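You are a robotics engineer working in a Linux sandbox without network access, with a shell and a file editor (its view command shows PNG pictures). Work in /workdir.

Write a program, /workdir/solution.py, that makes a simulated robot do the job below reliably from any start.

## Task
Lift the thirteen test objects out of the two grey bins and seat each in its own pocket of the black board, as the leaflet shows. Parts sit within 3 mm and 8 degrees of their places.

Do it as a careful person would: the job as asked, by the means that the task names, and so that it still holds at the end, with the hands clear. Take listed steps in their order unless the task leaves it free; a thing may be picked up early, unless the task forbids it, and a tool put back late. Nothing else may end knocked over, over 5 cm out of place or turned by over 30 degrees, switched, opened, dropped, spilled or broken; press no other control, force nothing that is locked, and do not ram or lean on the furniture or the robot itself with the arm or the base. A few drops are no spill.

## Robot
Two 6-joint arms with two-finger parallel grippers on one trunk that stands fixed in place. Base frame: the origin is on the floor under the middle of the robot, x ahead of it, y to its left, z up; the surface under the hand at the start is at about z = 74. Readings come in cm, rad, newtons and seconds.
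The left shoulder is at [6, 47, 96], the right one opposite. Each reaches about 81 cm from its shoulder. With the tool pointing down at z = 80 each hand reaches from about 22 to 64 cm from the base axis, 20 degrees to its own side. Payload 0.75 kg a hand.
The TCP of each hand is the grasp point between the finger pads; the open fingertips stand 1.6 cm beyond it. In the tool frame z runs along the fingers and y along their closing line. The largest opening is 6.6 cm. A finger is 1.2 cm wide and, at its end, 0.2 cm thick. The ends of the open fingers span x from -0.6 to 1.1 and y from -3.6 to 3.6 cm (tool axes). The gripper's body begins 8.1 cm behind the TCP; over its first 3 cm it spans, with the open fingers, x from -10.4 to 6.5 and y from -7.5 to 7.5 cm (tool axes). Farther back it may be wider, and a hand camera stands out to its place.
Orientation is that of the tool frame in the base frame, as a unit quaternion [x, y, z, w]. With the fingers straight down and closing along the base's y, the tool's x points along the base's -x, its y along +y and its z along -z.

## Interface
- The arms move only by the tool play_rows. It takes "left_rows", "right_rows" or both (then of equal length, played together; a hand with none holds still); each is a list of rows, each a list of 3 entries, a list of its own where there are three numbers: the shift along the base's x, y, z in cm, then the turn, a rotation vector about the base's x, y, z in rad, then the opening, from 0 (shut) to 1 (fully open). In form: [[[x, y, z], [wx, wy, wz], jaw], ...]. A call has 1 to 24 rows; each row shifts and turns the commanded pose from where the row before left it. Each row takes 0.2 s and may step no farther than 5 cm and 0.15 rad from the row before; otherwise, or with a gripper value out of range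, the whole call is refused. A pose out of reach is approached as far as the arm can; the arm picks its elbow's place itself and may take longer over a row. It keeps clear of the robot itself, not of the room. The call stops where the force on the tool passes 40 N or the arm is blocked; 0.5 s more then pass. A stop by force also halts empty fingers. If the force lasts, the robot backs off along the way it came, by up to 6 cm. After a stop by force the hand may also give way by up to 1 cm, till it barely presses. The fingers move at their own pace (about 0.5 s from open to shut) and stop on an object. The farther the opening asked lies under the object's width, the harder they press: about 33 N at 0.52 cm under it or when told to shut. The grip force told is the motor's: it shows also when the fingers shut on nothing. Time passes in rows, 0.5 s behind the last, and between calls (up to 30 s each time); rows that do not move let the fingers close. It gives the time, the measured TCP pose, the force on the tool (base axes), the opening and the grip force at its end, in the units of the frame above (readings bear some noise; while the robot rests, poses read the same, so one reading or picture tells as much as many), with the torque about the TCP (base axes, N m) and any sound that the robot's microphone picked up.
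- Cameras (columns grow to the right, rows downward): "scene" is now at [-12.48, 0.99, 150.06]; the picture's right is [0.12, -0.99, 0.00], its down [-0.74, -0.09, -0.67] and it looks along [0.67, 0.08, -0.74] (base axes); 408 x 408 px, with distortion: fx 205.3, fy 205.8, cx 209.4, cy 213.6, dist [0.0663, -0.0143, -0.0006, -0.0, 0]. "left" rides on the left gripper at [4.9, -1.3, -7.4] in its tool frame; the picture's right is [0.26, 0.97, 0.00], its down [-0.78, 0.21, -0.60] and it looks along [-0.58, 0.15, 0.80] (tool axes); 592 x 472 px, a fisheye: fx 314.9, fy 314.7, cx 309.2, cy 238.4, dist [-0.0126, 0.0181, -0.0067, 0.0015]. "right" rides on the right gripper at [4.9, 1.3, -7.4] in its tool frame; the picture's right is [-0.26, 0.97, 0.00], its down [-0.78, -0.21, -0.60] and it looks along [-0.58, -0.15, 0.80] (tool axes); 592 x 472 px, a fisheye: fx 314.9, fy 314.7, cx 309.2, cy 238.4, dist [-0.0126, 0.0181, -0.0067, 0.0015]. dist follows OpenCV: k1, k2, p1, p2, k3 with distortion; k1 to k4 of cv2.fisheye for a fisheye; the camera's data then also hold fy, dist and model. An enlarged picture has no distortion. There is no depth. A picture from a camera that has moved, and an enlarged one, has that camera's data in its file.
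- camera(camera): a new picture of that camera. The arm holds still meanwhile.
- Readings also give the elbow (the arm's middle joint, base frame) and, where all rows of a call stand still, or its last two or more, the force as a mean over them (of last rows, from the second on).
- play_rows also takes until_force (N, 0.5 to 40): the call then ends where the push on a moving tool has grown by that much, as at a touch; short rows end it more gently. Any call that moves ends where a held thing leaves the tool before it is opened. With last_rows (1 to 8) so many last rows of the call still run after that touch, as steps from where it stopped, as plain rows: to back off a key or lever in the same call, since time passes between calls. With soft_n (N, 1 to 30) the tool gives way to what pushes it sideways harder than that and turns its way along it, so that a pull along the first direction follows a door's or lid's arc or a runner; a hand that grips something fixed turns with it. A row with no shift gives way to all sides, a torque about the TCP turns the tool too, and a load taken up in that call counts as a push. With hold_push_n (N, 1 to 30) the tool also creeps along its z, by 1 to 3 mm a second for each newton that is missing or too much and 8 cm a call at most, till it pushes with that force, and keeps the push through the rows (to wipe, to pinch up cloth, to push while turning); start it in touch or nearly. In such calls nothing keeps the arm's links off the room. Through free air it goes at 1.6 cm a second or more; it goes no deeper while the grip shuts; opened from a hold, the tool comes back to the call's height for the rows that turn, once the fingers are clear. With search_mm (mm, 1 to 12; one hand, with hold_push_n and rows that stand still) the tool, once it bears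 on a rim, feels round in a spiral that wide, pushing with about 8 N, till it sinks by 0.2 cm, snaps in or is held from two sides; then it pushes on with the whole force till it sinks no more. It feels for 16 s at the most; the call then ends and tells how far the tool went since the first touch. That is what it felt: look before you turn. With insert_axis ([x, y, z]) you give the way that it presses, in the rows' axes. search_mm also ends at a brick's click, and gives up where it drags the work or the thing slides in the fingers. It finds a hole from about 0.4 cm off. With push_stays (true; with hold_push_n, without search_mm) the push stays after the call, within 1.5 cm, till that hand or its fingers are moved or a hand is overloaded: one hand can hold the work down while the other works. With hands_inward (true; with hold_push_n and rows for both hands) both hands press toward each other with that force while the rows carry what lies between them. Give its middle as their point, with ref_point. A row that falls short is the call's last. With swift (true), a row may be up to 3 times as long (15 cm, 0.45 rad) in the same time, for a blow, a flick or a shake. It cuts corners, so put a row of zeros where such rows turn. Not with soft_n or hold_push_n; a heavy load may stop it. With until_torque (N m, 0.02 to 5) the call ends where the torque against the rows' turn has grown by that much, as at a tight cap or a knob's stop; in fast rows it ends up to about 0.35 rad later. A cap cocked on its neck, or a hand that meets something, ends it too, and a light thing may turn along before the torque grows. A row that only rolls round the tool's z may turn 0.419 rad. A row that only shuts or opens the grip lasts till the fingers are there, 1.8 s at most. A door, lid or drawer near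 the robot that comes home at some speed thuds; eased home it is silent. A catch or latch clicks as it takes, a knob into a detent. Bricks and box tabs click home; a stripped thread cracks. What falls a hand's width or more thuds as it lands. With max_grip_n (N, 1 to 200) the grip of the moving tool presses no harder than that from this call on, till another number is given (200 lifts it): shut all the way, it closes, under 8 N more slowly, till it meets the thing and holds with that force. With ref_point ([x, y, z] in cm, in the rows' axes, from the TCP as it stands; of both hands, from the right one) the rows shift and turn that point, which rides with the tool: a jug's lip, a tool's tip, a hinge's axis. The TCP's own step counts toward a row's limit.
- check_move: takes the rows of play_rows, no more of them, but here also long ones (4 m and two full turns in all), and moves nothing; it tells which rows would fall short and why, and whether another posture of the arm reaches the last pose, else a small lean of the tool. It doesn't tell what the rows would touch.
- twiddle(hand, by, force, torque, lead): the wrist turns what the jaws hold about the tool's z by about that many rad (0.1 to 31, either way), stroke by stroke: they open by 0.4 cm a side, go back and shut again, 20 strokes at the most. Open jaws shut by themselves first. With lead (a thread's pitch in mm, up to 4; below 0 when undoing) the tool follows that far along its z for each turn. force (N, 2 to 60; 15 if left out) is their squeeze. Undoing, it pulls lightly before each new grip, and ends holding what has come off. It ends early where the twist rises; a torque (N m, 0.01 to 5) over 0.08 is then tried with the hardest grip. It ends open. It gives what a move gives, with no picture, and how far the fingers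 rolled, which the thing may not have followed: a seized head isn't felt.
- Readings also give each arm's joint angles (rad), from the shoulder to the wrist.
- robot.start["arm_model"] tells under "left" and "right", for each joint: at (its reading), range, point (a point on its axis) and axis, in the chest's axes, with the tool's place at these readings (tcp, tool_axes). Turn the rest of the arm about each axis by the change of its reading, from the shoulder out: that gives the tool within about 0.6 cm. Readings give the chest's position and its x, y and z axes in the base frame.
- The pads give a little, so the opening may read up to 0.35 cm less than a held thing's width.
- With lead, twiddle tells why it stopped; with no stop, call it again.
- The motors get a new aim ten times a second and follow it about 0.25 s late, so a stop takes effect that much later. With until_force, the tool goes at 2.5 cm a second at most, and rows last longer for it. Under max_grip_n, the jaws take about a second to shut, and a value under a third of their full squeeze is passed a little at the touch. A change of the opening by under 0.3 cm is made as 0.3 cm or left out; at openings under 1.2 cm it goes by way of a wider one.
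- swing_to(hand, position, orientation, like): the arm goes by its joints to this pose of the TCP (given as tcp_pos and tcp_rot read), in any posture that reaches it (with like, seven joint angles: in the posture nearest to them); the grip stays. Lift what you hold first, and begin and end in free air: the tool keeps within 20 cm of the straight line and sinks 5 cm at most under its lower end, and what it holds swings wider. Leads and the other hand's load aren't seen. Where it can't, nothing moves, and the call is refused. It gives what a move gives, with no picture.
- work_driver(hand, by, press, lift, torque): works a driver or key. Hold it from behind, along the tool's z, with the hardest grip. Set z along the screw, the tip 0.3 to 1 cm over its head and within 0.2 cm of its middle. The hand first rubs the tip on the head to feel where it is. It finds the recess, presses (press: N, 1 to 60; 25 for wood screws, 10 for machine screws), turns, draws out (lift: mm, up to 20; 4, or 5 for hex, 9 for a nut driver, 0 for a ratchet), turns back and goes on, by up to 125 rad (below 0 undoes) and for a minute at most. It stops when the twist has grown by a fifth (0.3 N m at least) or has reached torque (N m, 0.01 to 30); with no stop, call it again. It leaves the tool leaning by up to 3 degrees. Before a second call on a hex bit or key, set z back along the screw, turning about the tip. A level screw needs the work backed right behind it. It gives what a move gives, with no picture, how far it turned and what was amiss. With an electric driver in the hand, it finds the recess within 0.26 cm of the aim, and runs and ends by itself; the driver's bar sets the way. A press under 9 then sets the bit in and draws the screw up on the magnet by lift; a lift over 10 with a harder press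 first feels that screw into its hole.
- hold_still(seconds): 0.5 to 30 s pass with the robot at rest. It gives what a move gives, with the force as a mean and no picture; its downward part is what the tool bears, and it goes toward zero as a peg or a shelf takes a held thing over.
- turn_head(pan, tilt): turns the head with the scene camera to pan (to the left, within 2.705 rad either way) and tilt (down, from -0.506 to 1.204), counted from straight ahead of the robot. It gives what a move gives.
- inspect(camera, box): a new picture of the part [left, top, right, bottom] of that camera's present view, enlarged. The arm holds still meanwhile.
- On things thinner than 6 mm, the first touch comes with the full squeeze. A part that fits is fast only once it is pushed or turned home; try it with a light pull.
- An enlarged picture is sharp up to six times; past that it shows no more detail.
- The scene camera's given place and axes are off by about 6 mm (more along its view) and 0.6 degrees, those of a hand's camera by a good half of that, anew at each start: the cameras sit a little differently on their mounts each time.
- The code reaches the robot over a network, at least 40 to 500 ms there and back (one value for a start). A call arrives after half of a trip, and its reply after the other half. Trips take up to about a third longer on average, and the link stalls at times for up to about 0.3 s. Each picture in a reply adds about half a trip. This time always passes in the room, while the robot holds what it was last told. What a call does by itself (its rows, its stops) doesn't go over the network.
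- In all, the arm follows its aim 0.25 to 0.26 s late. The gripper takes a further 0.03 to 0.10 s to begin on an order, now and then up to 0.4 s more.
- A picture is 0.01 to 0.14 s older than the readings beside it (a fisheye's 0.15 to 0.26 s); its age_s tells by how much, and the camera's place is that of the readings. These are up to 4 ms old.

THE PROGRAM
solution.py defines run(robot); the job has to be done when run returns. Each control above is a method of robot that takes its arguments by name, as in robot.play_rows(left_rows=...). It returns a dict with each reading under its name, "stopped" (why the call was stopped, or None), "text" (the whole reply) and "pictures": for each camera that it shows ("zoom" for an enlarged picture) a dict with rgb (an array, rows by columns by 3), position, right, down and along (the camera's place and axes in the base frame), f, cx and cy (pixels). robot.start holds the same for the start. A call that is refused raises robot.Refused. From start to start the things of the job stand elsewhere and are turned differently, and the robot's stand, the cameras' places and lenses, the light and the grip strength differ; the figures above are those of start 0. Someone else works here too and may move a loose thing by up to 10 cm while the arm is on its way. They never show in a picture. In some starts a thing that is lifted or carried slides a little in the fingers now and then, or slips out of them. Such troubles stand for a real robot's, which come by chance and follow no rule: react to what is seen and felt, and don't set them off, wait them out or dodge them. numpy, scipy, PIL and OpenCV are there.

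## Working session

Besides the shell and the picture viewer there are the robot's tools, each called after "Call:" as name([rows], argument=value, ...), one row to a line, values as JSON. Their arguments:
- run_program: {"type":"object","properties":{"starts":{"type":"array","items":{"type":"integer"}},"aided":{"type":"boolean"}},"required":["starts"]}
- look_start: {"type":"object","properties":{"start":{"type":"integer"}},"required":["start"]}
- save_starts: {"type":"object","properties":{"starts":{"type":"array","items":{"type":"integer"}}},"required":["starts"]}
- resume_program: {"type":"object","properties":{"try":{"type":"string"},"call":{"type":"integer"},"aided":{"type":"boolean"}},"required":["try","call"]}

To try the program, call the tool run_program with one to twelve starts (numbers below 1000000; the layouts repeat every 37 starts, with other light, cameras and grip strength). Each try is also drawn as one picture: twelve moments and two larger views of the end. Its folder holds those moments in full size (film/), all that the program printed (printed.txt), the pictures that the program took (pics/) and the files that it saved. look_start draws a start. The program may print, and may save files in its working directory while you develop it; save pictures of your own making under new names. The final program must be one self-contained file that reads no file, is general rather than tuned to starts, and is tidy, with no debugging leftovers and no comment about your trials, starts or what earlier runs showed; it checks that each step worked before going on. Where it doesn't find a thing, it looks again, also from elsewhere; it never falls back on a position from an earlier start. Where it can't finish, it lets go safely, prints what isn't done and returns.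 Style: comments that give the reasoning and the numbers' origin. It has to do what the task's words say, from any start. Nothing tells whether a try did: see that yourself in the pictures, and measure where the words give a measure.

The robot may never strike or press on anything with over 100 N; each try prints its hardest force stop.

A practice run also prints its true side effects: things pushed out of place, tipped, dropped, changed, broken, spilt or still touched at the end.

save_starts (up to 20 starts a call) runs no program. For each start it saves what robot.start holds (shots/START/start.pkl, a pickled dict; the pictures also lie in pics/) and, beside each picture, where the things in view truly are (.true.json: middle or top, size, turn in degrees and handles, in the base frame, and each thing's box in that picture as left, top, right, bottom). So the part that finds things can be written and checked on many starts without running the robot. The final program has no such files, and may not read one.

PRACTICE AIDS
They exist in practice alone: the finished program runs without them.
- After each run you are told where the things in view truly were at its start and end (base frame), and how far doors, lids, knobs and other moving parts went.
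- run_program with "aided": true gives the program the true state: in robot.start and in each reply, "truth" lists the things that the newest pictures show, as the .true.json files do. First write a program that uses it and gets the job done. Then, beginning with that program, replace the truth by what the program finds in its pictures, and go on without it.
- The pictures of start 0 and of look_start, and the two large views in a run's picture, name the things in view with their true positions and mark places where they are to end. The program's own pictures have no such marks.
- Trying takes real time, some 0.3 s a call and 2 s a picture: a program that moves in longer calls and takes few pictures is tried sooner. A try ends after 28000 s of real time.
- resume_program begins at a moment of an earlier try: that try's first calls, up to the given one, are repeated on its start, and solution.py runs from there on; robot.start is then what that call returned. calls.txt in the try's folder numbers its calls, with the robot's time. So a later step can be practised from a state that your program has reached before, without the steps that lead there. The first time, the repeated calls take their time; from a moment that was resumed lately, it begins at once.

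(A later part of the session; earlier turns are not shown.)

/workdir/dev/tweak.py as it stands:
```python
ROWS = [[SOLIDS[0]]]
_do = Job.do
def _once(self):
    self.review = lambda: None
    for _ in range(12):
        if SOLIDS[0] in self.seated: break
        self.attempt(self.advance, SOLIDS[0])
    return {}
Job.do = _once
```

Call:
run_program(starts=[1009,158,195,232,269,114,118,151,148,149], aided=true)

```text
start 1009: the program ran to its end; ended at 198 s after 75 calls; force stops 0; side effects: none; picture: runs/027_start1009/film.png
truly, at the start (base frame, cm): cross block middle [61.9, -22.0, 76.0], turned -126.0 degrees; small skittle middle [63.7, 49.1, 77.6], turned -70.0 degrees; triangle block middle [53.1, -29.2, 76.0], turned -129.0 degrees; oval block middle [49.7, 31.4, 75.9], turned 138.0 degrees; test cube middle [70.1, -22.4, 76.0], turned 144.0 degrees; wooden spool middle [64.5, -29.9, 76.6], turned 47.0 degrees; t-shaped block middle [56.5, 32.7, 76.0], turned 68.0 degrees; wooden ball middle [56.7, 39.2, 76.5], turned -91.0 degrees; test bar middle [51.4, -20.2, 75.9], turned -121.0 degrees; steel cylinder middle [64.2, 32.9, 76.8], turned -170.0 degrees; half-round block middle [67.7, 43.3, 76.0], turned 119.0 degrees; hexagon block middle [54.1, 45.4, 76.1], turned -103.0 degrees; rubber slab middle [60.1, -36.6, 75.8], turned -8.0 degrees
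truly, at the end (base frame, cm): cross block middle [61.9, -22.0, 76.0], turned -126.0 degrees; small skittle middle [63.7, 49.1, 77.6], turned -70.0 degrees; triangle block middle [53.1, -29.2, 76.0], turned -129.0 degrees; oval block middle [67.0, -5.5, 76.1], turned 90.0 degrees; test cube middle [70.1, -22.4, 76.0], turned 144.0 degrees; wooden spool middle [64.5, -29.9, 76.6], turned 47.0 degrees; t-shaped block middle [56.5, 32.7, 76.0], turned 68.0 degrees; wooden ball middle [56.7, 39.2, 76.5], turned -91.0 degrees; test bar middle [51.4, -20.2, 75.9], turned -121.0 degrees; steel cylinder middle [64.2, 32.9, 76.8], turned -170.0 degrees; half-round block middle [67.7, 43.3, 76.0], turned 119.0 degrees; hexagon block middle [54.1, 45.4, 76.1], turned -103.0 degrees; rubber slab middle [60.1, -36.6, 75.8], turned -8.0 degrees
All thirteen parts are seated.

start 158: the program ran to its end; ended at 154 s after 68 calls; force stops 0; side effects: none; picture: runs/027_start158/film.png
truly, at the start (base frame, cm): cross block middle [61.9, -22.0, 76.0], turned -126.0 degrees; small skittle middle [63.7, 49.1, 77.6], turned -70.0 degrees; triangle block middle [53.1, -29.2, 76.0], turned -129.0 degrees; oval block middle [49.7, 31.4, 75.9], turned 138.0 degrees; test cube middle [70.1, -22.4, 76.0], turned 144.0 degrees; wooden spool middle [64.5, -29.9, 76.6], turned 47.0 degrees; t-shaped block middle [56.5, 32.7, 76.0], turned 68.0 degrees; wooden ball middle [56.7, 39.2, 76.5], turned -91.0 degrees; test bar middle [51.4, -20.2, 75.9], turned -121.0 degrees; steel cylinder middle [64.2, 32.9, 76.8], turned -170.0 degrees; half-round block middle [67.7, 43.3, 76.0], turned 119.0 degrees; hexagon block middle [54.1, 45.4, 76.1], turned -103.0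 degrees; rubber slab middle [60.1, -36.6, 75.8], turned -8.0 degrees
truly, at the end (base frame, cm): cross block middle [61.9, -22.0, 76.0], turned -126.0 degrees; small skittle middle [63.7, 49.1, 77.6], turned -70.0 degrees; triangle block middle [53.1, -29.2, 76.0], turned -129.0 degrees; oval block middle [67.0, -5.4, 76.1], turned -88.0 degrees; test cube middle [70.1, -22.4, 76.0], turned 144.0 degrees; wooden spool middle [64.5, -29.9, 76.6], turned 47.0 degrees; t-shaped block middle [56.5, 32.7, 76.0], turned 68.0 degrees; wooden ball middle [56.7, 39.2, 76.5], turned -91.0 degrees; test bar middle [51.4, -20.2, 75.9], turned -121.0 degrees; steel cylinder middle [64.2, 32.9, 76.8], turned -170.0 degrees; half-round block middle [67.7, 43.3, 76.0], turned 119.0 degrees; hexagon block middle [54.1, 45.4, 76.1], turned -103.0 degrees; rubber slab middle [60.1, -36.6, 75.8], turned -8.0 degrees
All thirteen parts are seated.

start 195: the program ran to its end; ended at 170 s after 68 calls; force stops 0; side effects: none; picture: runs/027_start195/film.png
truly, at the start (base frame, cm): cross block middle [61.9, -22.0, 76.0], turned -126.0 degrees; small skittle middle [63.7, 49.1, 77.6], turned -70.0 degrees; triangle block middle [53.1, -29.2, 76.0], turned -129.0 degrees; oval block middle [49.7, 31.4, 75.9], turned 138.0 degrees; test cube middle [70.1, -22.4, 76.0], turned 144.0 degrees; wooden spool middle [64.5, -29.9, 76.6], turned 47.0 degrees; t-shaped block middle [56.5, 32.7, 76.0], turned 68.0 degrees; wooden ball middle [56.7, 39.2, 76.5], turned -91.0 degrees; test bar middle [51.4, -20.2, 75.9], turned -121.0 degrees; steel cylinder middle [64.2, 32.9, 76.8], turned -170.0 degrees; half-round block middle [67.7, 43.3, 76.0], turned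 119.0 degrees; hexagon block middle [54.1, 45.4, 76.1], turned -103.0 degrees; rubber slab middle [60.1, -36.6, 75.8], turned -8.0 degrees
truly, at the end (base frame, cm): cross block middle [61.9, -22.0, 76.0], turned -126.0 degrees; small skittle middle [63.7, 49.1, 77.6], turned -70.0 degrees; triangle block middle [53.1, -29.2, 76.0], turned -129.0 degrees; oval block middle [67.0, -5.5, 76.1], turned 92.0 degrees; test cube middle [70.1, -22.4, 76.0], turned 144.0 degrees; wooden spool middle [64.5, -29.9, 76.6], turned 47.0 degrees; t-shaped block middle [56.5, 32.7, 76.0], turned 68.0 degrees; wooden ball middle [56.7, 39.2, 76.5], turned -91.0 degrees; test bar middle [51.4, -20.2, 75.9], turned -121.0 degrees; steel cylinder middle [64.2, 32.9, 76.8], turned -170.0 degrees; half-round block middle [67.7, 43.3, 76.0], turned 119.0 degrees; hexagon block middle [54.1, 45.4, 76.1], turned -103.0 degrees; rubber slab middle [60.1, -36.6, 75.8], turned -8.0 degrees
All thirteen parts are seated.

start 232: the program ran to its end; ended at 222 s after 93 calls; force stops 0; side effects: none; picture: runs/027_start232/film.png
truly, at the start (base frame, cm): cross block middle [61.9, -22.0, 76.0], turned -126.0 degrees; small skittle middle [63.7, 49.1, 77.6], turned -70.0 degrees; triangle block middle [53.1, -29.2, 76.0], turned -129.0 degrees; oval block middle [49.7, 31.4, 75.9], turned 138.0 degrees; test cube middle [70.1, -22.4, 76.0], turned 144.0 degrees; wooden spool middle [64.5, -29.9, 76.6], turned 47.0 degrees; t-shaped block middle [56.5, 32.7, 76.0], turned 68.0 degrees; wooden ball middle [56.7, 39.2, 76.5], turned -91.0 degrees; test bar middle [51.4, -20.2, 75.9], turned -121.0 degrees; steel cylinder middle [64.2, 32.9, 76.8], turned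 -170.0 degrees; half-round block middle [67.7, 43.3, 76.0], turned 119.0 degrees; hexagon block middle [54.1, 45.4, 76.1], turned -103.0 degrees; rubber slab middle [60.1, -36.6, 75.8], turned -8.0 degrees
truly, at the end (base frame, cm): cross block middle [61.9, -22.0, 76.0], turned -126.0 degrees; small skittle middle [63.7, 49.1, 77.6], turned -70.0 degrees; triangle block middle [53.1, -29.2, 76.0], turned -129.0 degrees; oval block middle [67.1, -5.5, 76.1], turned 90.0 degrees; test cube middle [70.1, -22.4, 76.0], turned 144.0 degrees; wooden spool middle [64.5, -29.9, 76.6], turned 47.0 degrees; t-shaped block middle [56.5, 32.7, 76.0], turned 68.0 degrees; wooden ball middle [56.7, 39.2, 76.5], turned -91.0 degrees; test bar middle [51.4, -20.2, 75.9], turned -121.0 degrees; steel cylinder middle [64.2, 32.9, 76.8], turned -170.0 degrees; half-round block middle [67.7, 43.3, 76.0], turned 119.0 degrees; hexagon block middle [54.1, 45.4, 76.1], turned -103.0 degrees; rubber slab middle [60.1, -36.6, 75.8], turned -8.0 degrees
All thirteen parts are seated.

start 269: the program ran to its end; ended at 165 s after 68 calls; force stops 0; side effects: none; picture: runs/027_start269/film.png
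truly, at the start (base frame, cm): cross block middle [61.9, -22.0, 76.0], turned -126.0 degrees; small skittle middle [63.7, 49.1, 77.6], turned -70.0 degrees; triangle block middle [53.1, -29.2, 76.0], turned -129.0 degrees; oval block middle [49.7, 31.4, 75.9], turned 138.0 degrees; test cube middle [70.1, -22.4, 76.0], turned 144.0 degrees; wooden spool middle [64.5, -29.9, 76.6], turned 47.0 degrees; t-shaped block middle [56.5, 32.7, 76.0], turned 68.0 degrees; wooden ball middle [56.7, 39.2, 76.5], turned -91.0 degrees; test bar middle [51.4, -20.2, 75.9], turned -121.0 degrees; steel cylinder middle [64.2, 32.9, 76.8], turned -170.0 degrees; half-round block middle [67.7, 43.3, 76.0], turned 119.0 degrees; hexagon block middle [54.1, 45.4, 76.1], turned -103.0 degrees; rubber slab middle [60.1, -36.6, 75.8], turned -8.0 degrees
truly, at the end (base frame, cm): cross block middle [61.9, -22.0, 76.0], turned -126.0 degrees; small skittle middle [63.7, 49.1, 77.6], turned -70.0 degrees; triangle block middle [53.1, -29.2, 76.0], turned -129.0 degrees; oval block middle [67.0, -5.4, 76.1], turned 90.0 degrees; test cube middle [70.1, -22.4, 76.0], turned 144.0 degrees; wooden spool middle [64.5, -29.9, 76.6], turned 47.0 degrees; t-shaped block middle [56.5, 32.7, 76.0], turned 68.0 degrees; wooden ball middle [56.7, 39.2, 76.5], turned -91.0 degrees; test bar middle [51.4, -20.2, 75.9], turned -121.0 degrees; steel cylinder middle [64.2, 32.9, 76.8], turned -170.0 degrees; half-round block middle [67.7, 43.3, 76.0], turned 119.0 degrees; hexagon block middle [54.1, 45.4, 76.1], turned -103.0 degrees; rubber slab middle [60.1, -36.6, 75.8], turned -8.0 degrees
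All thirteen parts are seated.

start 114: the program ran to its end; ended at 166 s after 68 calls; force stops 0; side effects: none; picture: runs/027_start114/film.png
truly, at the start (base frame, cm): cross block middle [49.4, -16.3, 76.0], turned 73.0 degrees; small skittle middle [62.6, 41.3, 77.6], turned 174.0 degrees; triangle block middle [51.9, -24.9, 76.0], turned -80.0 degrees; oval block middle [56.7, 45.2, 75.9], turned -112.0 degrees; test cube middle [59.8, -23.6, 76.0], turned -179.0 degrees; wooden spool middle [49.4, -31.0, 76.6], turned -81.0 degrees; t-shaped block middle [56.7, 38.2, 76.0], turned 125.0 degrees; wooden ball middle [50.1, 37.0, 76.5], turned 176.0 degrees; test bar middle [57.8, -15.7, 75.9], turned 43.0 degrees; steel cylinder middle [44.2, 36.4, 76.8], turned 115.0 degrees; half-round block middle [64.3, 34.5, 76.0], turned -20.0 degrees; hexagon block middle [50.6, 51.4, 76.1], turned 83.0 degrees; rubber slab middle [55.4, -32.3, 75.8], turned -158.0 degrees; leaflet middle [80.1, 15.6, 87.3], turned -92.0 degrees
truly, at the end (base frame, cm): cross block middle [49.4, -16.3, 76.0], turned 73.0 degrees; small skittle middle [62.6, 41.3, 77.6], turned 174.0 degrees; triangle block middle [51.9, -24.9, 76.0], turned -80.0 degrees; oval block middle [62.0, -0.5, 76.1], turned 88.0 degrees; test cube middle [59.8, -23.6, 76.0], turned -179.0 degrees; wooden spool middle [49.4, -31.0, 76.6], turned -81.0 degrees; t-shaped block middle [56.7, 38.2, 76.0], turned 125.0 degrees; wooden ball middle [50.1, 37.0, 76.5], turned 176.0 degrees; test bar middle [57.8, -15.7, 75.9], turned 43.0 degrees; steel cylinder middle [44.2, 36.4, 76.8], turned 115.0 degrees; half-round block middle [64.3, 34.5, 76.0], turned -20.0 degrees; hexagon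 block middle [50.6, 51.4, 76.1], turned 83.0 degrees; rubber slab middle [55.4, -32.3, 75.8], turned -158.0 degrees
All thirteen parts are seated.

start 118: the program ran to its end; ended at 169 s after 66 calls; force stops 0; side effects: none; picture: runs/027_start118/film.png
truly, at the start (base frame, cm): cross block middle [62.2, -26.3, 76.0], turned 159.0 degrees; small skittle middle [52.0, 34.3, 77.6], turned 105.0 degrees; triangle block middle [46.5, -18.3, 76.0], turned -86.0 degrees; oval block middle [48.8, 45.7, 75.9], turned 127.0 degrees; test cube middle [56.8, -14.7, 76.0], turned 84.0 degrees; wooden spool middle [52.8, -22.1, 76.6], turned -29.0 degrees; t-shaped block middle [62.2, 36.2, 76.0], turned -48.0 degrees; wooden ball middle [56.4, 47.2, 76.5], turned -120.0 degrees; test bar middle [45.4, -26.1, 75.9], turned -136.0 degrees; steel cylinder middle [43.7, 33.3, 76.8], turned 129.0 degrees; half-round block middle [63.3, 43.6, 76.0], turned -55.0 degrees; hexagon block middle [64.2, 50.5, 76.1], turned -56.0 degrees; rubber slab middle [53.9, -31.1, 75.8], turned 38.0 degrees
truly, at the end (base frame, cm): cross block middle [62.2, -26.3, 76.0], turned 159.0 degrees; small skittle middle [52.0, 34.3, 77.6], turned 105.0 degrees; triangle block middle [46.5, -18.3, 76.0], turned -86.0 degrees; oval block middle [62.1, -0.6, 76.1], turned 88.0 degrees; test cube middle [56.8, -14.7, 76.0], turned 84.0 degrees; wooden spool middle [52.8, -22.1, 76.6], turned -29.0 degrees; t-shaped block middle [62.2, 36.2, 76.0], turned -48.0 degrees; wooden ball middle [56.4, 47.2, 76.5], turned -120.0 degrees; test bar middle [45.4, -26.1, 75.9], turned -136.0 degrees; steel cylinder middle [43.7, 33.3, 76.8], turned 129.0 degrees; half-round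 block middle [63.3, 43.6, 76.0], turned -55.0 degrees; hexagon block middle [64.2, 50.5, 76.1], turned -56.0 degrees; rubber slab middle [53.9, -31.1, 75.8], turned 38.0 degrees
All thirteen parts are seated.

start 151: the program ran to its end; ended at 166 s after 68 calls; force stops 0; side effects: none; picture: runs/027_start151/film.png
truly, at the start (base frame, cm): cross block middle [49.4, -16.3, 76.0], turned 73.0 degrees; small skittle middle [62.6, 41.3, 77.6], turned 174.0 degrees; triangle block middle [51.9, -24.9, 76.0], turned -80.0 degrees; oval block middle [56.7, 45.2, 75.9], turned -112.0 degrees; test cube middle [59.8, -23.6, 76.0], turned -179.0 degrees; wooden spool middle [49.4, -31.0, 76.6], turned -81.0 degrees; t-shaped block middle [56.7, 38.2, 76.0], turned 125.0 degrees; wooden ball middle [50.1, 37.0, 76.5], turned 176.0 degrees; test bar middle [57.8, -15.7, 75.9], turned 43.0 degrees; steel cylinder middle [44.2, 36.4, 76.8], turned 115.0 degrees; half-round block middle [64.3, 34.5, 76.0], turned -20.0 degrees; hexagon block middle [50.6, 51.4, 76.1], turned 83.0 degrees; rubber slab middle [55.4, -32.3, 75.8], turned -158.0 degrees
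truly, at the end (base frame, cm): cross block middle [49.4, -16.3, 76.0], turned 73.0 degrees; small skittle middle [62.6, 41.3, 77.6], turned 174.0 degrees; triangle block middle [51.9, -24.9, 76.0], turned -80.0 degrees; oval block middle [62.0, -0.4, 76.1], turned 90.0 degrees; test cube middle [59.8, -23.6, 76.0], turned -179.0 degrees; wooden spool middle [49.4, -31.0, 76.6], turned -81.0 degrees; t-shaped block middle [56.7, 38.2, 76.0], turned 125.0 degrees; wooden ball middle [50.1, 37.0, 76.5], turned 176.0 degrees; test bar middle [57.8, -15.7, 75.9], turned 43.0 degrees; steel cylinder middle [44.2, 36.4, 76.8], turned 115.0 degrees; half-round block middle [64.3, 34.5, 76.0], turned -20.0 degrees; hexagon block middle [50.6, 51.4, 76.1], turned 83.0 degrees; rubber slab middle [55.4, -32.3, 75.8], turned -158.0 degrees
All thirteen parts are seated.

start 148: the program ran to its end; ended at 151 s after 68 calls; force stops 0; side effects: none; picture: runs/027_start148/film.png
truly, at the start (base frame, cm): cross block middle [62.7, -32.3, 76.0], turned 93.0 degrees; small skittle middle [45.6, 45.3, 77.6], turned 164.0 degrees; triangle block middle [64.1, -21.2, 76.0], turned 180.0 degrees; oval block middle [53.4, 43.7, 75.9], turned -172.0 degrees; test cube middle [56.1, -35.3, 76.0], turned 142.0 degrees; wooden spool middle [48.5, -28.6, 76.6], turned 90.0 degrees; t-shaped block middle [62.2, 35.2, 76.0], turned -95.0 degrees; wooden ball middle [49.0, 37.3, 76.5], turned -70.0 degrees; test bar middle [57.0, -19.5, 75.9], turned 9.0 degrees; steel cylinder middle [55.8, 29.9, 76.8], turned -102.0 degrees; half-round block middle [49.0, 28.0, 76.0], turned 168.0 degrees; hexagon block middle [62.2, 45.6, 76.1], turned 20.0 degrees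; rubber slab middle [52.6, -23.7, 75.8], turned -7.0 degrees
truly, at the end (base frame, cm): cross block middle [62.7, -32.3, 76.0], turned 93.0 degrees; small skittle middle [45.6, 45.3, 77.6], turned 164.0 degrees; triangle block middle [64.1, -21.2, 76.0], turned 180.0 degrees; oval block middle [62.0, -5.5, 76.1], turned 89.0 degrees; test cube middle [56.1, -35.3, 76.0], turned 142.0 degrees; wooden spool middle [48.5, -28.6, 76.6], turned 90.0 degrees; t-shaped block middle [62.2, 35.2, 76.0], turned -95.0 degrees; wooden ball middle [49.0, 37.3, 76.5], turned -70.0 degrees; test bar middle [57.0, -19.5, 75.9], turned 9.0 degrees; steel cylinder middle [55.8, 29.9, 76.8], turned -102.0 degrees; half-round block middle [49.0, 28.0, 76.0], turned 168.0 degrees; hexagon block middle [62.2, 45.6, 76.1], turned 20.0 degrees; rubber slab middle [52.6, -23.7, 75.8], turned -7.0 degrees
All thirteen parts are seated.

start 149: the program ran to its end; ended at 163 s after 69 calls; force stops 0; side effects: none; picture: runs/027_start149/film.png
truly, at the start (base frame, cm): cross block middle [61.9, -32.0, 76.0], turned -63.0 degrees; small skittle middle [53.3, 28.4, 77.6], turned 1.0 degrees; triangle block middle [49.9, -28.9, 76.0], turned -117.0 degrees; oval block middle [46.3, 33.0, 75.9], turned -34.0 degrees; test cube middle [60.4, -22.3, 76.0], turned -25.0 degrees; wooden spool middle [51.7, -37.3, 76.6], turned 78.0 degrees; t-shaped block middle [52.9, 34.5, 76.0], turned -90.0 degrees; wooden ball middle [65.9, 45.5, 76.5], turned -158.0 degrees; test bar middle [49.7, -22.5, 75.9], turned -19.0 degrees; steel cylinder middle [58.0, 37.9, 76.8], turned 66.0 degrees; half-round block middle [57.0, 44.2, 76.0], turned -69.0 degrees; hexagon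 block middle [48.7, 44.7, 76.1], turned 31.0 degrees; rubber slab middle [55.3, -27.6, 75.8], turned -88.0 degrees
truly, at the end (base frame, cm): cross block middle [61.9, -32.0, 76.0], turned -63.0 degrees; small skittle middle [53.3, 28.4, 77.6], turned 1.0 degrees; triangle block middle [49.9, -28.9, 76.0], turned -117.0 degrees; oval block middle [62.0, -5.5, 76.1], turned -91.0 degrees; test cube middle [60.4, -22.3, 76.0], turned -25.0 degrees; wooden spool middle [51.7, -37.3, 76.6], turned 78.0 degrees; t-shaped block middle [52.9, 34.5, 76.0], turned -90.0 degrees; wooden ball middle [65.9, 45.5, 76.5], turned -158.0 degrees; test bar middle [49.7, -22.5, 75.9], turned -19.0 degrees; steel cylinder middle [58.0, 37.9, 76.8], turned 66.0 degrees; half-round block middle [57.0, 44.2, 76.0], turned -69.0 degrees; hexagon block middle [48.7, 44.7, 76.1], turned 31.0 degrees; rubber slab middle [55.3, -27.6, 75.8], turned -88.0 degrees
All thirteen parts are seated.
```

```bash
cd /workdir; for d in runs/027_*; do echo -n "$(basename $d): "; awk '/PICK/{on=($0~/oval/)} on&&/PICK/{for(i=1;i<=NF;i++) if($i=="w"){printf "[w%s %s ", $(i+1), substr($(i+2),1,1)}} on&&/ 0.00 -> /{for(i=1;i<=NF;i++) if($i=="->")printf "%s ", $(i+1)} on&&/ dest /{for(i=1;i<=NF;i++) if($i=="tilt")printf "t%s ", $(i+1); printf "d(%s) ", $NF} on&&/ miss /{printf "m"} on&&/TROUBLE/{printf "T "} on&&/SEATED/{printf "S "}' $d/log.txt | cut -c1-150; echo; done | grep -v '^$'; grep -h -E "TROUBLE|NOT SEATED" runs/027_*/log.txt | cut -c1-200; sed -n '/w 4.69/,$p' runs/027_start1009/log.txt | cut -c1-190 | sed -E 's/ dq \[[^]]*\]//' | tail -42
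```

```text
027_start1009: [w2.8 l 2.64 t0 d(2.3) [w4.69 r 4.5 t4 d(0.6) mmmmS 
027_start114: [w2.8 l 2.62 t0 d(4.4) [w4.69 r 4.51 t4 d(0.6) mmmS 
027_start118: [w2.8 l 2.62 t0 d(17.0) [w4.69 r 4.52 t4 d(0.8) mmS 
027_start148: [w2.8 l 2.62 t0 d(18.4) [w4.77 r 4.58 t0 d(1.3) mmS 
027_start149: [w2.8 l 2.64 t0 d(17.4) [w4.77 r 4.56 t0 d(1.6) mmmS 
027_start151: [w2.8 l 2.65 t0 d(4.5) [w4.69 r 4.51 t4 d(0.9) mmmS 
027_start158: [w2.8 l 2.63 t0 d(2.6) [w4.69 r 4.51 t8 d(0.7) mmS 
027_start195: [w2.8 l 2.64 t0 d(2.6) [w4.69 r 4.52 t4 d(0.4) mmS 
027_start232: [w2.8 l 2.65 t0 d(2.6) [w4.69 r 4.51 t0 d(2.8) [w4.69 r 4.52 t8 d(0.6) mmmmS 
027_start269: [w2.8 l [w2.8 l 2.65 t0 d(12.8) [w4.69 r 4.53 t8 d(0.6) mmS 
[  41  107.4] PICK oval block cost 21.1 w 4.69 right at [40.    0.17 77.12] lean 55 q [ 1.21  1.11  1.02 -1.04  1.2   2.01] spare 2.6
[  43  119.7]   move l by [-16.71  54.13  21.71] err [ 0.03  0.03  0.02  0.14 -0.05 -0.1 ] F [7.2, 2.1, 2.1] w 3.74
[  45  129.7]   move r by [ 13.35  54.21 -18.58] err [ 0.08  0.09  0.08 -0.06 -0.12  0.35] F [-4.1, -12.5, 4.7] w 6.1
[  46  129.7]   look 13 r jump [-0.53  0.47 -0.14  0.77  0.93  1.21]  | boa68 bin67 bin15 spo88 tri57 cub49 bar42 rub59 ova97 | 0.2s
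[  47  134.3]   move r by [ 3.68 -1.46 -4.52] err [-0.01 -0.02  0.04  0.17  0.23  0.28] F [-6.5, -12.5, 6.0] w 6.1
[  48  134.3]   look 14 r jump [ 0.01 -0.05 -0.06  0.16 -0.18 -0.04]  | boa57 bin16 ova96 | 0.2s
[  49  137.9]   move r by [-0.06  0.12 -1.23] err [-0.08  0.02  0.02  0.03  0.01 -0.19] F [-6.6, -16.2, 6.2] w 6.1
[  50  137.9]   look 15 r jump [-0.03 -0.01 -0.03 -0.05 -0.04 -0.01]  | boa45 bin4 ova95 | 0.2s
[  51  141.5]   move r by [ 0.11 -0.03 -0.98] err [ 0.02 -0.31 -0.2  -0.47 -0.01 -0.37] F [-3.7, -7.6, 6.4] w 6.1
[  52  144.5]   move r by [-0.02  0.31  0.2 ] err [ 0.03  0.   -0.13 -0.14  0.07  0.19] F [1.6, 3.9, -7.0] w 6.1
[  53  146.4]   jaw r 0.00 -> 4.5 grip 29.0
[  54  149.3]   move r by [-0.01  0.01  1.53] err [-0.09 -0.26 -0.61 -0.45  0.17  0.12] F [5.1, 10.3, -8.6] w 4.5
[  55  151.8]   move r by [-0.    0.    0.61] err [-0.13 -0.12 -0.42 -0.74  0.11 -0.13] F [3.2, 6.0, -8.3] w 4.5
[  56  151.8]   look 16 r jump [ 0.03 -0.02 -0.04  0.2   0.04  0.07] cargo sup 0.82 d [-0.14 -0.05 -0.05  0.72  1.56  0.26] est-true [-0.36 -0.79 -0.1 ] tilt 1 | boa48 bin22 | 0.8s
[  56  151.8]  dest [66.45 -6.45 76.59] tilt 4 cost 17.4 right at [65.61 -6.68 78.12] lean 60 q [ 0.67  1.19  0.85 -1.31  0.37  1.58] spare 0.6
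[  57  158.9]   move r by [25.96 -6.81  2.14] err [ 0.16  0.13  0.23  0.12 -0.13  0.13] F [-11.8, -9.5, 6.9] w 4.5
[  58  158.9]   look 17 r jump [-0.06 -0.16 -0.09 -0.2  -0.12  0.32] cargo sup 0.89 d [-0.    0.    0.02 -0.02  0.45  0.11] est-true [-0.22 -0.88 -0.04] tilt 5 | boa84 bin46 | 0.2s
[  59  162.2]   move r by [-0.11  0.01 -0.62] err [ 0.01  0.03  0.01  0.15 -0.08  0.17] F [3.4, 1.4, 2.8] w 4.5
[  60  162.2]   look 18 r jump [-0.02  0.03 -0.   -0.04  0.17  0.15] cargo sup 0.92 d [ 0.01 -0.    0.02 -0.03 -0.36  0.13] est-true [-0.25 -0.89 -0.09] tilt 5 | boa79 bin46 | 0.2s
[  61  165.6]   move r by [ 0.   -0.05 -0.68] err [ 0.03  0.02 -0.   -0.03  0.    0.16] F [-9.0, -7.8, 7.8] w 4.5
[  62  165.6]   look 19 r jump [-0.01  0.04  0.08  0.04 -0.04  0.01] cargo sup 0.88 d [-0.01 -0.    0.01  0.01 -0.09 -0.05] est-true [-0.21 -0.9  -0.09] tilt 5 | boa89 bin19 | 0.2s
[  62  165.6]   miss 0.08 up 1.22 [ 0.04  0.06  1.22 -0.01 -0.15  0.18]
[  63  169.0]   move r by [-0.02 -0.06 -1.2 ] err [ 0.09  0.18  0.57  0.32 -0.47  0.34] F [-5.6, -3.5, 7.5] w 4.5
[  64  169.0]   look 20 r jump [ 0.03  0.01  0.06 -0.05 -0.1  -0.08] cargo sup 0.82 d [ 0.03 -0.   -0.02 -0.01  0.28  0.03] est-true [-0.25 -0.86 -0.08] tilt 5 | boa92 bin0 | 0.2s
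[  64  169.0]   miss 0.23 up 0.64 [ 0.1   0.19  0.63  0.23 -0.28  0.27]
[  65  173.2]   move r by [-0.12 -0.17  1.2 ] err [0.01 0.08 0.03 0.29 0.   0.02] F [13.3, 11.5, -14.4] w 4.5
[  66  173.2]   look 21 r jump [-0.03  0.03  0.    0.09  0.02  0.19] cargo sup 0.92 d [-0.01  0.    0.01 -0.03 -0.31  0.1 ] est-true [-0.26 -0.83 -0.04] tilt 5 | boa76 bin48 | 0.2s
[  67  177.2]   move r by [ 0.01 -0.11 -0.73] err [-0.01  0.16  0.2   0.11 -0.18  0.07] F [-5.4, -4.9, 6.3] w 4.5
[  68  177.2]   look 22 r jump [ 0.02 -0.04 -0.03 -0.    0.07 -0.11] cargo sup 0.89 d [-0.02 -0.    0.01  0.01 -0.01 -0.11] est-true [-0.22 -0.84 -0.1 ] tilt 5 | boa87 bin28 | 0.2s
[  68  177.2]   miss 0.12 up 1.32 [ 0.03  0.12  1.32  0.03 -0.16  0.01]
[  69  180.9]   move r by [-0.01 -0.12 -1.29] err [ 0.18  0.02  0.24  0.09 -0.46  0.05] F [-8.4, -6.9, 8.6] w 4.5
[  70  180.9]   look 23 r jump [ 0.01 -0.01  0.01 -0.1  -0.09 -0.04] cargo sup 0.82 d [ 0.03 -0.   -0.02 -0.03  0.29  0.08] est-true [-0.27 -0.86 -0.08] tilt 5 | boa92 | 0.2s
[  70  180.9]   miss 0.19 up 0.24 [ 0.18 -0.    0.24  0.   -0.23  0.01]
[  71  182.8]   jaw r 5.60 -> 5.6 grip 0.0
[  72  186.2]   move r by [-0.04  0.01  2.97] err [ 0.04  0.02  0.07  0.17 -0.08 -0.1 ] F [13.4, 12.7, -12.4] w 5.6
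[  73  186.2]   look 24 r jump [ 0.01  0.    0.05  0.05 -0.24  0.08]  | boa88 bin37 cub94 ova96 | 0.2s
[  73  186.2] SEATED oval block sup 0.96 off [ 0.1  -0.02 -0.09  0.16 -0.59 -0.68] ([67.0, -5.5, 76.1], 90.0, 0)
[  75  198.0]   move r by [-42.8  -45.7   20.54] err [-0.06 -0.07  0.03 -0.33 -0.36 -0.17] F [7.7, -2.6, 1.9] w 5.6
[  75  198.0] END real 251s in calls 215s
```

```bash
cd /workdir && rm dev/tweak.py; for d in runs/0{17,18,20,22,23,24}_*; do awk -v d=$(basename $d) '/PICK/{for(i=1;i<=NF;i++) if($i=="PICK") n=$(i+1)" "$(i+2)} /TROUBLE/{s=$0; sub(/.*TROUBLE /,"",s); sub(/; the commanded.*/,"",s); sub(/stopped in row [0-9]+ \([a-z]+ hand\): /,"",s); print d, "|", n, "|", s}' $d/log.txt; done | grep -v start1009 | cut -c1-150
```

```text
017_start38 | half-round block | the half-round block isn't where it was
017_start38 | half-round block | the half-round block isn't where it was
017_start38 | half-round block | the half-round block isn't where it was
017_start38 | half-round block | the half-round block isn't where it was
017_start40 | steel cylinder | the left arm was stopped: the held thing left the tool
017_start40 | steel cylinder | the steel cylinder isn't where it was
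018_start44 | triangle block | the triangle block isn't where it was
018_start46 | cross block | the grip planned for the cross block no longer suits
018_start48 | triangle block | the fingers didn't close on the triangle block as expected
018_start48 | small skittle | the left arm was stopped: the force on the tool passed its limit at 40 N (the readings are from after the stop)
020_start12 | triangle block | the grip planned for the triangle block no longer suits
020_start16 | wooden ball | no grip takes the wooden ball to its pocket
020_start16 | wooden ball | no grip takes the wooden ball to its pocket
020_start16 | wooden ball | the grip planned for the wooden ball no longer suits
020_start16 | wooden ball | no grip takes the wooden ball to its pocket
020_start16 | wooden ball | no grip takes the wooden ball to its pocket
020_start16 | wooden ball | no grip takes the wooden ball to its pocket
020_start16 | wooden ball | no grip takes the wooden ball to its pocket
022_start22 | triangle block | the grip planned for the triangle block no longer suits
023_start111 | wooden spool | the wooden spool isn't where it was
023_start23 | oval block | the grip planned for the oval block no longer suits
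023_start24 | oval block | the right arm was stopped: the held thing left the tool
024_start1002 | wooden spool | the grip planned for the wooden spool no longer suits
024_start1005 | oval block | the grip planned for the oval block no longer suits
024_start1010 | wooden spool | the grip planned for the wooden spool no longer suits
```

```bash
cd /workdir && cat dev/sm.py; cat src/p3_vision.py
```

```text
"""short summary of a run: python dev/sm.py RUN"""
import sys,re,pickle,glob,numpy as np
np.set_printoptions(linewidth=200,suppress=True,precision=2)
for a in sys.argv[1:]:
  for run in sorted(glob.glob(f'/workdir/runs/{a}*')):
    L=open(run+'/log.txt').read().splitlines(); print('==',run.split('/')[-1],L[-1][:70])
    out=[]; cur=None
    for l in L:
        t=l[14:]
        if re.match(r'(TROUBLE|REFUSED|SET ASIDE|NOT SEATED|review DOUBT|  !!|Traceback)',t) or (t.startswith('search') and not re.search(r'for \d',t)): out.append('\n  '+l[:170]+'\n')
        if t.startswith('PICK'): cur=t.split()[1]+t.split()[2][:1]; downs=0
        if t.startswith('  miss'): misses=globals().setdefault('M',[]); M.append(t.split()[1])
        if t.startswith('SEATED'): out.append(f"{cur[:4]}({len(globals().get('M',[]))} s{t.split(' sup ')[1][1:4]}) "); M=[]
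    print(''.join(out).replace('\n\n','\n'))
    if any('Traceback' in l for l in L): print('\n'.join(L[-9:-1]))
# ----------------------------------------------------------------------------------------------
# Vision. There is no depth, so poses come from laying the models' edges on the pictures' edges.
# ----------------------------------------------------------------------------------------------

FIXED = np.full(6, 1e-4)  # the spread of a pose that a fit is to leave alone


def spread(shift, angle):
    """Standard deviations of a pose, from one or three in cm and one or three in degrees."""
    return np.maximum(np.r_[np.broadcast_to(shift, 3), np.broadcast_to(angle, 3) * DEG], 1e-4)


class Body:
    """A model, or a camera, at an uncertain pose. A fit moves T, held toward `expected`."""

    def __init__(self, model, T, sigma=FIXED):
        self.model, self.T, self.expected = model, T, T
        self.prior = self.covariance = np.diag(sigma ** 2) if sigma.ndim == 1 else sigma
        self.support = self.shown = 0.0  # shares of its edge samples: found of those in view, in view of all
        self.evidence = 0.0  # samples found less half of those missed, which ranks rival poses in one picture
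        self.score = 0.0  # of a find in a search: its support, marked down where it is hidden or off colour

    @property
    def lumps(self):
        return [lump.at(self.T) for lump in self.model.lumps]


class View:
    """One picture with its lens."""

    BINS = 12  # directions that edges are sorted into for coarse searches

    def __init__(self, picture):
        self.rgb = np.asarray(picture["rgb"])
        self.size = np.array(self.rgb.shape[1::-1])
        self.f = np.array([picture["f"], picture.get("fy", picture["f"])])
        self.centre = np.array([picture["cx"], picture["cy"]]) - 0.5  # given for pixel corners
        self.fisheye = picture["dist"] if picture.get("model") == "fisheye" else None
        u, _, v = np.linalg.svd(np.c_[picture["right"], picture["down"], picture["along"]])
        self.given = pose(u @ v, picture["position"])
        self.smooth = cv2.GaussianBlur(self.rgb.astype(np.float32), (0, 0), 0.8)
        self.small = cv2.pyrDown(self.smooth)
        logs = np.log(self.small + 12)
        self.slopes = [cv2.Sobel(logs, -1, dx, 1 - dx, scale=1 / 4) for dx in (1, 0)]
        self.maps, self.white, self.colour_blind = {}, np.zeros(3), False
        self.free = np.ones(self.small.shape[:2], np.uint8)  # 0 where the picture is explained already
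        # Most of a picture is plain, so its median slope is that of its grain.
        self.grain = np.median(length(self.smooth[2::3, ::3] - self.smooth[:-2:3, ::3]))

    def pixels(self, camera, points):
        """Where points show; a hand camera's lens follows OpenCV's fisheye model."""
        local = (points - camera[:3, 3]) @ camera[:3, :3]
        if self.fisheye is None:
            scale = 1 / np.maximum(local[..., 2], 1e-3)
        else:
            off_axis = np.hypot(local[..., 0], local[..., 1]) + 1e-9
            angle = np.minimum(np.arctan2(off_axis, local[..., 2]), 1.5)
            scale = angle * np.polyval([*self.fisheye[::-1], 1], angle ** 2) / off_axis
        return local[..., :2] * scale[..., None] * self.f + self.centre

    def contains(self, uv, border=4):
        return ((uv >= border) & (uv < self.size - 1 - border)).all(-1)

    def cells(self, uv):
        """Row and column in the half-size maps."""
        return tuple(np.moveaxis(np.clip(uv / 2 + 0.5, 0, self.size // 2 - 1).astype(int), -1, 0)[::-1])

    def chromas(self, uv):
        return chroma(self.small[self.cells(uv)]) - self.white

    def without(self, camera, bodies, blockers):
        """This view with the edges of known bodies, and all that the blockers cover, left out."""
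        rest, marks = copy.copy(self), Marks(self, camera, bodies, blockers, spacing=2)
        rest.maps, rest.free = {}, self.free.copy()
        for row, column, gain in zip(*self.cells(marks.uv), marks.gain):
            cv2.circle(rest.free, (column, row), int(1.5 + 0.1 * gain), 0, -1)  # 2 mm to either side
        for lump in blockers:
            edges = lump.corners + np.linspace(0, 1, 5)[:, None, None, None] * (lump.corners[:, None] - lump.corners)
            cv2.fillConvexPoly(rest.free, cv2.convexHull(np.int32(self.pixels(camera, edges.reshape(-1, 3)) / 2)), 0)
        return rest

    def edge_map(self, key):
        """For each direction, how clearly an edge with this key lies within 2 px, at half size."""
        if tuple(key) not in self.maps:
            gx, gy = (-slope @ (key if key.any() else LIGHTER).astype(np.float32) for slope in self.slopes)
            size = np.hypot(gx, gy) + 1e-6
            # Strength levels off at a change of 6 to 10 per cent, so that no bright edge outvotes many faint ones.
            strength = self.free * size ** 2 / (size ** 2 + (0.1 if key.any() else 0.06) ** 2)
            layers = []
            for angle in np.arange(self.BINS) * 2 * np.pi / self.BINS:
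                agree = (gx * float(np.cos(angle)) + gy * float(np.sin(angle))) / size
                agree = np.maximum(agree, 0) ** 2 if key.any() else agree ** 2
                layers.append(cv2.dilate(strength * (agree * agree) ** 2, np.ones((3, 3))))
            self.maps[tuple(key)] = cv2.blur(np.dstack(layers), (2, 2), anchor=(0, 0))
        return self.maps[tuple(key)]


class Marks:
    """The edge samples of some bodies that a view should show."""

    def __init__(self, view, camera, bodies, blockers=(), spacing=4):
        self.view, self.camera, eye = view, camera, camera[:3, 3]
        lumps = [body.lumps if len(bodies) > 1 else [] for body in bodies]
        parts, self.totals = [np.zeros((0, 10))], np.ones(len(bodies))
        for i, body in enumerate(bodies):
            local_eye = moved(inverse(body.T), eye)
            rows = body.model.edges(local_eye, np.clip(spacing * np.linalg.norm(local_eye) / view.f[0], 0.1, 0.7))
            self.totals[i] = max(len(rows), 1)
            rows = np.c_[moved(body.T, rows[:, :3]), rows[:, 3:6] @ body.T[:3, :3].T, rows[:, 6:], [i] * len(rows)]
            uv = view.pixels(camera, rows[:, :3])
            rows = rows[view.contains(uv) & (view.free[view.cells(uv)] > 0)]
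            if len(rows):
                others = [lump for k, group in enumerate(lumps) if k != i for lump in group]
                parts.append(rows[~hidden([*others, *blockers], eye, rows[:, :3], 0.12)])
        rows = np.vstack(parts)
        self.points, self.keys, self.owner = rows[:, :3], rows[:, 6:9] * (not view.colour_blind), rows[:, 9].astype(int)
        self.uv = view.pixels(camera, self.points)
        tangent = unit(view.pixels(camera, self.points + 0.01 * rows[:, 3:6]) - self.uv)
        self.normal = np.c_[tangent[:, 1], -tangent[:, 0]]
        outward = unit(np.cross(rows[:, 3:6], self.points - eye))
        self.gain = ((view.pixels(camera, self.points + 0.01 * outward) - self.uv) * self.normal).sum(1) / 0.01
        self.gradient = outward * self.gain[:, None]  # px across the edge for each cm that the point moves

    def sweep(self, uv):
        """Mean edge strength under the samples, for many placings uv[placing, sample]."""
        view, total = self.view, np.zeros(len(uv))
        direction = np.rint(np.arctan2(self.normal[:, 1], self.normal[:, 0]) / (2 * np.pi) * view.BINS).astype(int)
        v, u = view.cells(uv - 1)  # the maps' blur shifts them by half a cell
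        keys, group = np.unique(self.keys, axis=0, return_inverse=True)
        for k, key in enumerate(keys):
            own = group == k
            total += view.edge_map(key)[v[:, own], u[:, own], direction[own] % view.BINS].sum(1)
        return total / max(len(direction), 1)

    def seek(self, window):
        """The offset across each sample of the likeliest edge within its window, and that edge's strength."""
        steps = np.arange(-int(window.max()) - 3, int(window.max()) + 4.0)
        line = self.uv[:, None] + self.normal[:, None] * steps[:, None]
        aside = self.normal[:, None, ::-1] * [1, -1]
        profile = sum(cv2.remap(self.view.smooth, (line + k * aside).astype(np.float32), None, cv2.INTER_LINEAR,
                                borderMode=cv2.BORDER_REPLICATE) for k in (-1.2, 0, 1.2)) / 3
        # The edge's place is taken from the plain values, because logarithms pull it to the dark side.
        slope = length(profile[:, 2:] - profile[:, :-2])
        logs = np.log(profile + 12)
        change = logs[:, :-4] - logs[:, 4:]
        size = np.where(self.keys.any(1)[:, None], (change * self.keys[:, None]).sum(2), length(change))
        before, middle, after = slope[:, :-2], slope[:, 1:-1], slope[:, 2:]
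        # An edge is a peak of the slope at twice the grain, with a change of at least 4 per cent.
        peak = (middle > before) & (middle >= after) & (middle > 2 * self.view.grain) & (size > 0.04)
        strength = np.where(peak, size / (np.abs(size) + 0.15), 0)
        bend = np.minimum(before - 2 * middle + after, -1e-6)
        offset = steps[2:-2] + np.clip(0.5 * (before - after) / bend, -0.5, 0.5)  # the top of a parabola
        share = np.abs(offset) / window[:, None]
        likely = strength * np.exp(-1.5 * share ** 2) * (share < 1)
        best = np.arange(len(likely)), likely.argmax(1)
        return offset[best], strength[best] * (likely[best] > 0)


def fit(views, camera, bodies, blockers=(), looseness=1.0, rounds=5):
    """Moves the camera and the bodies till their edges lie on the views' (robust Gauss-Newton).

    Edges are first sought as far off as `looseness` times the poses' spreads allow, then ever nearer.
    Blockers are lumps in the camera's frame. Returns the share of the samples that found their edge."""
    every = [*bodies, camera]
    prior = block_diag(*[body.prior for body in every])
    stiffness = information = np.linalg.inv(prior)
    found, seen, total = np.zeros((3, len(bodies)))
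    for narrowing in np.r_[2.5 * looseness * 0.5 ** np.arange(rounds - 1), 0]:
        lumps, rows = [lump.at(camera.T) for lump in blockers], []
        for view in views:
            marks = Marks(view, camera.T, bodies, lumps)
            total = marks.totals
            if len(marks.uv) < 3:
                continue
            J = np.zeros((len(marks.uv), len(every), 6))
            arms = marks.points - np.array([body.T[:3, 3] for body in bodies])[marks.owner]
            J[np.arange(len(J)), marks.owner] = np.c_[marks.gradient, np.cross(arms, marks.gradient)]
            J[:, -1] = -np.c_[marks.gradient, np.cross(marks.points - camera.T[:3, 3], marks.gradient)]
            J = J.reshape(len(J), -1)
            noise = np.hypot(0.4, 0.02 * marks.gain)  # 0.4 px in the picture, 0.2 mm in the models
            window = np.minimum(np.hypot(narrowing * np.sqrt(((J @ prior) * J).sum(1)), 4 * noise), 24)
            rows.append((J, noise, window, marks.owner, *marks.seek(window)))
        if not rows:
            break
        J, noise, window, owner, offset, strength = (np.concatenate(column) for column in zip(*rows))
        seen = np.bincount(owner, minlength=len(bodies))
        # Neighbouring samples share their errors: a body counts as 40 independent ones at most.
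        weight = strength / noise ** 2 * np.minimum(1, 40 / seen[owner])
        pull = stiffness @ np.concatenate([gap(body.expected, body.T) for body in every])
        step = np.zeros(len(prior))
        for _ in range(4):
            robust = weight / (1 + ((offset - J @ step) / (0.4 * window)) ** 2) ** 2
            information = stiffness + J.T @ (J * robust[:, None])
            step = np.linalg.solve(information, pull + J.T @ (robust * offset))
        for body, own in zip(every, step.reshape(-1, 6)):
            body.T = nudged(body.T, own)
        fits = np.minimum(2 * strength, 1) * np.exp(-0.5 * ((offset - J @ step) / (1.5 * noise)) ** 4)
        found = np.bincount(owner, fits, len(bodies))
    covariance = np.linalg.inv(information)
    for i, body in enumerate(every):
        body.covariance = covariance[6 * i:6 * i + 6, 6 * i:6 * i + 6]
    for body, hits, count, full in zip(bodies, found, seen, total):
        body.support, body.shown = min(hits / max(count, 1) / body.model.CLARITY, 1), count / full
        body.evidence = hits - (count - hits) / 2
    return found.sum() / (seen.sum() + 15)  # a handful of samples proves nothing


def grid(*spans):
    """All combinations of steps within +- reach, for each (reach, step)."""
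    return np.array(list(itertools.product(*[np.arange(-int(reach / step), int(reach / step) + 1) * step
                                             for reach, step in spans])))


def aim_camera(view, camera, bodies, blockers, reach):
    """The likeliest few poses of a camera that may be up to `reach` times its spread off.

    Of its six ways to move, only the three that shift the picture most are swept."""
    marks = Marks(view, camera.T, bodies, [lump.at(camera.T) for lump in blockers], spacing=9)
    if len(marks.uv) < 10:
        return []
    ways = np.linalg.cholesky(camera.prior).T
    rates = np.array([view.pixels(nudged(camera.T, 0.01 * way), marks.points) - marks.uv for way in ways]) / 0.01
    mix, sizes, _ = np.linalg.svd(rates.reshape(6, -1) / len(marks.uv) ** 0.5, full_matrices=False)
    trials = grid(*[(reach, max(3 / size, reach / 22)) for size in sizes[:3]])
    trials = trials[length(trials) <= reach] @ mix.T[:3]
    scores = np.concatenate([marks.sweep(marks.uv + np.tensordot(batch, rates, 1))
                             for batch in np.array_split(trials, 1 + len(trials) // 2000)])
    scores *= 1 - 0.1 * (length(trials) / reach) ** 2
    best = np.argsort(-scores)[:200]
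    return distinct(zip(scores[best], nudged(camera.T, trials[best] @ ways)), 3, 0.3)


def best_shift(view, camera, model, T, shifts, blockers=(), spacing=5):
    """The score and pose of the best of some small shifts of a model."""
    marks = Marks(view, camera, [Body(model, T)], blockers, spacing)
    if len(marks.uv) < 0.3 * marks.totals[0]:
        return 0.0, T
    rates = np.array([view.pixels(camera, marks.points + 0.01 * axis) - marks.uv for axis in np.eye(3)]) / 0.01
    scores = marks.sweep(marks.uv + np.tensordot(shifts, rates, 1)) * min(1, 0.4 + len(marks.uv) / marks.totals[0])
    return scores.max(), shifted(T, shifts[scores.argmax()])


def distinct(candidates, count, apart):
    """The best few of (score, pose) that differ by `apart` cm, counting 1 cm for each 20 degrees."""
    kept = []
    for _, T in sorted(candidates, key=lambda c: -c[0]):
        if all(np.linalg.norm(gap(T, other) * [1, 1, 1, 3, 3, 3]) > apart for other in kept):
            kept.append(T)
        if len(kept) == count:
            break
    return kept


def find_board(view, camera, board):
    """Sweeps all of the table that both arms reach for the pockets of a board that faces them, then fits it."""
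    shifts = at_height(grid((5, 0.5), (5, 0.5)), 0)
    candidates = [best_shift(view, camera, board, flat_pose(x, y, board.TOP_Z, yaw * DEG), shifts, spacing=3)
                  for x in (45, 55, 65) for y in (-20, -10, 0, 10, 20) for yaw in range(-102, -77, 3)]
    bodies = [Body(board, T, spread((0.5, 0.5, 0.5), (0.5, 0.5, 2))) for T in distinct(candidates, 3, 2)]
    for body in bodies:
        fit([view], Body(None, camera), [body])
    return max(bodies, key=lambda body: body.support)


def find_bin(view, camera, near):
    """Sweeps the table round the pose `near` for a bin's rim."""
    shifts = at_height(grid((6, 0.2), (6, 0.2)), 0)
    return distinct([best_shift(view, camera, Bin(), near @ flat_pose(0, 0, 0, yaw * DEG), shifts, spacing=3)
                     for yaw in range(-10, 11, 2)], 1, 0)[0]


def colour_match(solid, chromas):
    """1 for the solid's own colour, falling off quickly with hue and slowly with saturation, which light changes."""
    if not solid.coloured:
        return np.exp(-0.5 * (np.linalg.norm(chromas - solid.chroma, axis=-1) / 0.16) ** 4)
    along = chromas @ solid.key
    hue = np.arctan2(np.linalg.norm(chromas - along[..., None] * solid.key, axis=-1), along)
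    saturation = np.log(np.maximum(along, 1e-3) / np.linalg.norm(solid.chroma))
    return np.exp(-0.5 * (hue / (16 * DEG)) ** 2 - 0.5 * (saturation / 0.4) ** 2)


def own_colour(view, camera, body, blockers):
    """How well the pixels inside the body's outline have its colour."""
    points = np.vstack([moved(body.T, lump.centre + 0.6 * (lump.corners - lump.centre)) for lump in body.model.lumps])
    points = points[view.contains(view.pixels(camera, points)) & ~hidden(blockers, camera[:3, 3], points, 0)]
    if len(points) < 2:
        return 0.5
    return np.median(colour_match(body.model, view.chromas(view.pixels(camera, points))))


def find_part(solid, view, camera, spots, downs, sigma, lumps):
    """Candidates for a solid that rests at one of the spots (x, y, floor) among some lumps, refined and scored."""
    middles = spots + UP * min(solid.height / 2, 1.4)
    uv = view.pixels(camera, middles)
    # A spot is worth trying if it has the solid's colour, and a fifth of an outline's worth of edges round it.
    radius = solid.hull.radius * view.f[0] / length(middles - camera[:3, 3])
    sums = cv2.integral(np.uint8(view.edge_map(solid.key).max(2) > 0.4))
    (top, left), (bottom, right) = view.cells(uv - radius[:, None]), view.cells(uv + radius[:, None])
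    edginess = (sums[bottom, right] - sums[top, right] - sums[bottom, left] + sums[top, left]) / radius
    worth = view.contains(uv) & (edginess > 2) & (colour_match(solid, view.chromas(uv)) > 0.15)
    if not worth.any():
        return []
    # Within a cell the line of sight changes by 3 degrees either way, so one outline serves all of it.
    spots, cell = spots[worth], 0.11 * length(spots[worth].mean(0) - camera[:3, 3])
    _, group = np.unique(np.c_[np.floor(spots[:, :2] / cell), spots[:, 2]], axis=0, return_inverse=True)
    ways = [(down, yaw) for down in downs for yaw in solid.yaws(down, 12 * DEG)]
    candidates = []
    # An outline takes about a millisecond, so with many ways to lie only the edgiest cells are tried.
    for k in sorted(set(group), key=lambda k: -edginess[worth][group == k].max())[:max(6000 // len(ways), 20)]:
        middle = spots[group == k].mean(0)
        candidates += [best_shift(view, camera, solid, solid.resting(down, *middle, yaw), spots[group == k] - middle)
                       for down, yaw in ways]
    candidates = [(score, T) for score, T in candidates if score > 0.15]
    bodies = [Body(solid, T, sigma) for T in distinct(candidates, min(8 + 2 * len(downs), 20), 0.9)]
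    in_camera = [lump.at(inverse(camera)) for lump in lumps]
    for body in bodies:
        fit([view], Body(None, camera), [body], in_camera, rounds=4)
        body.score = body.support * min(1, 0.3 + body.shown) * (0.4 + 0.6 * own_colour(view, camera, body, lumps))
    return bodies
```

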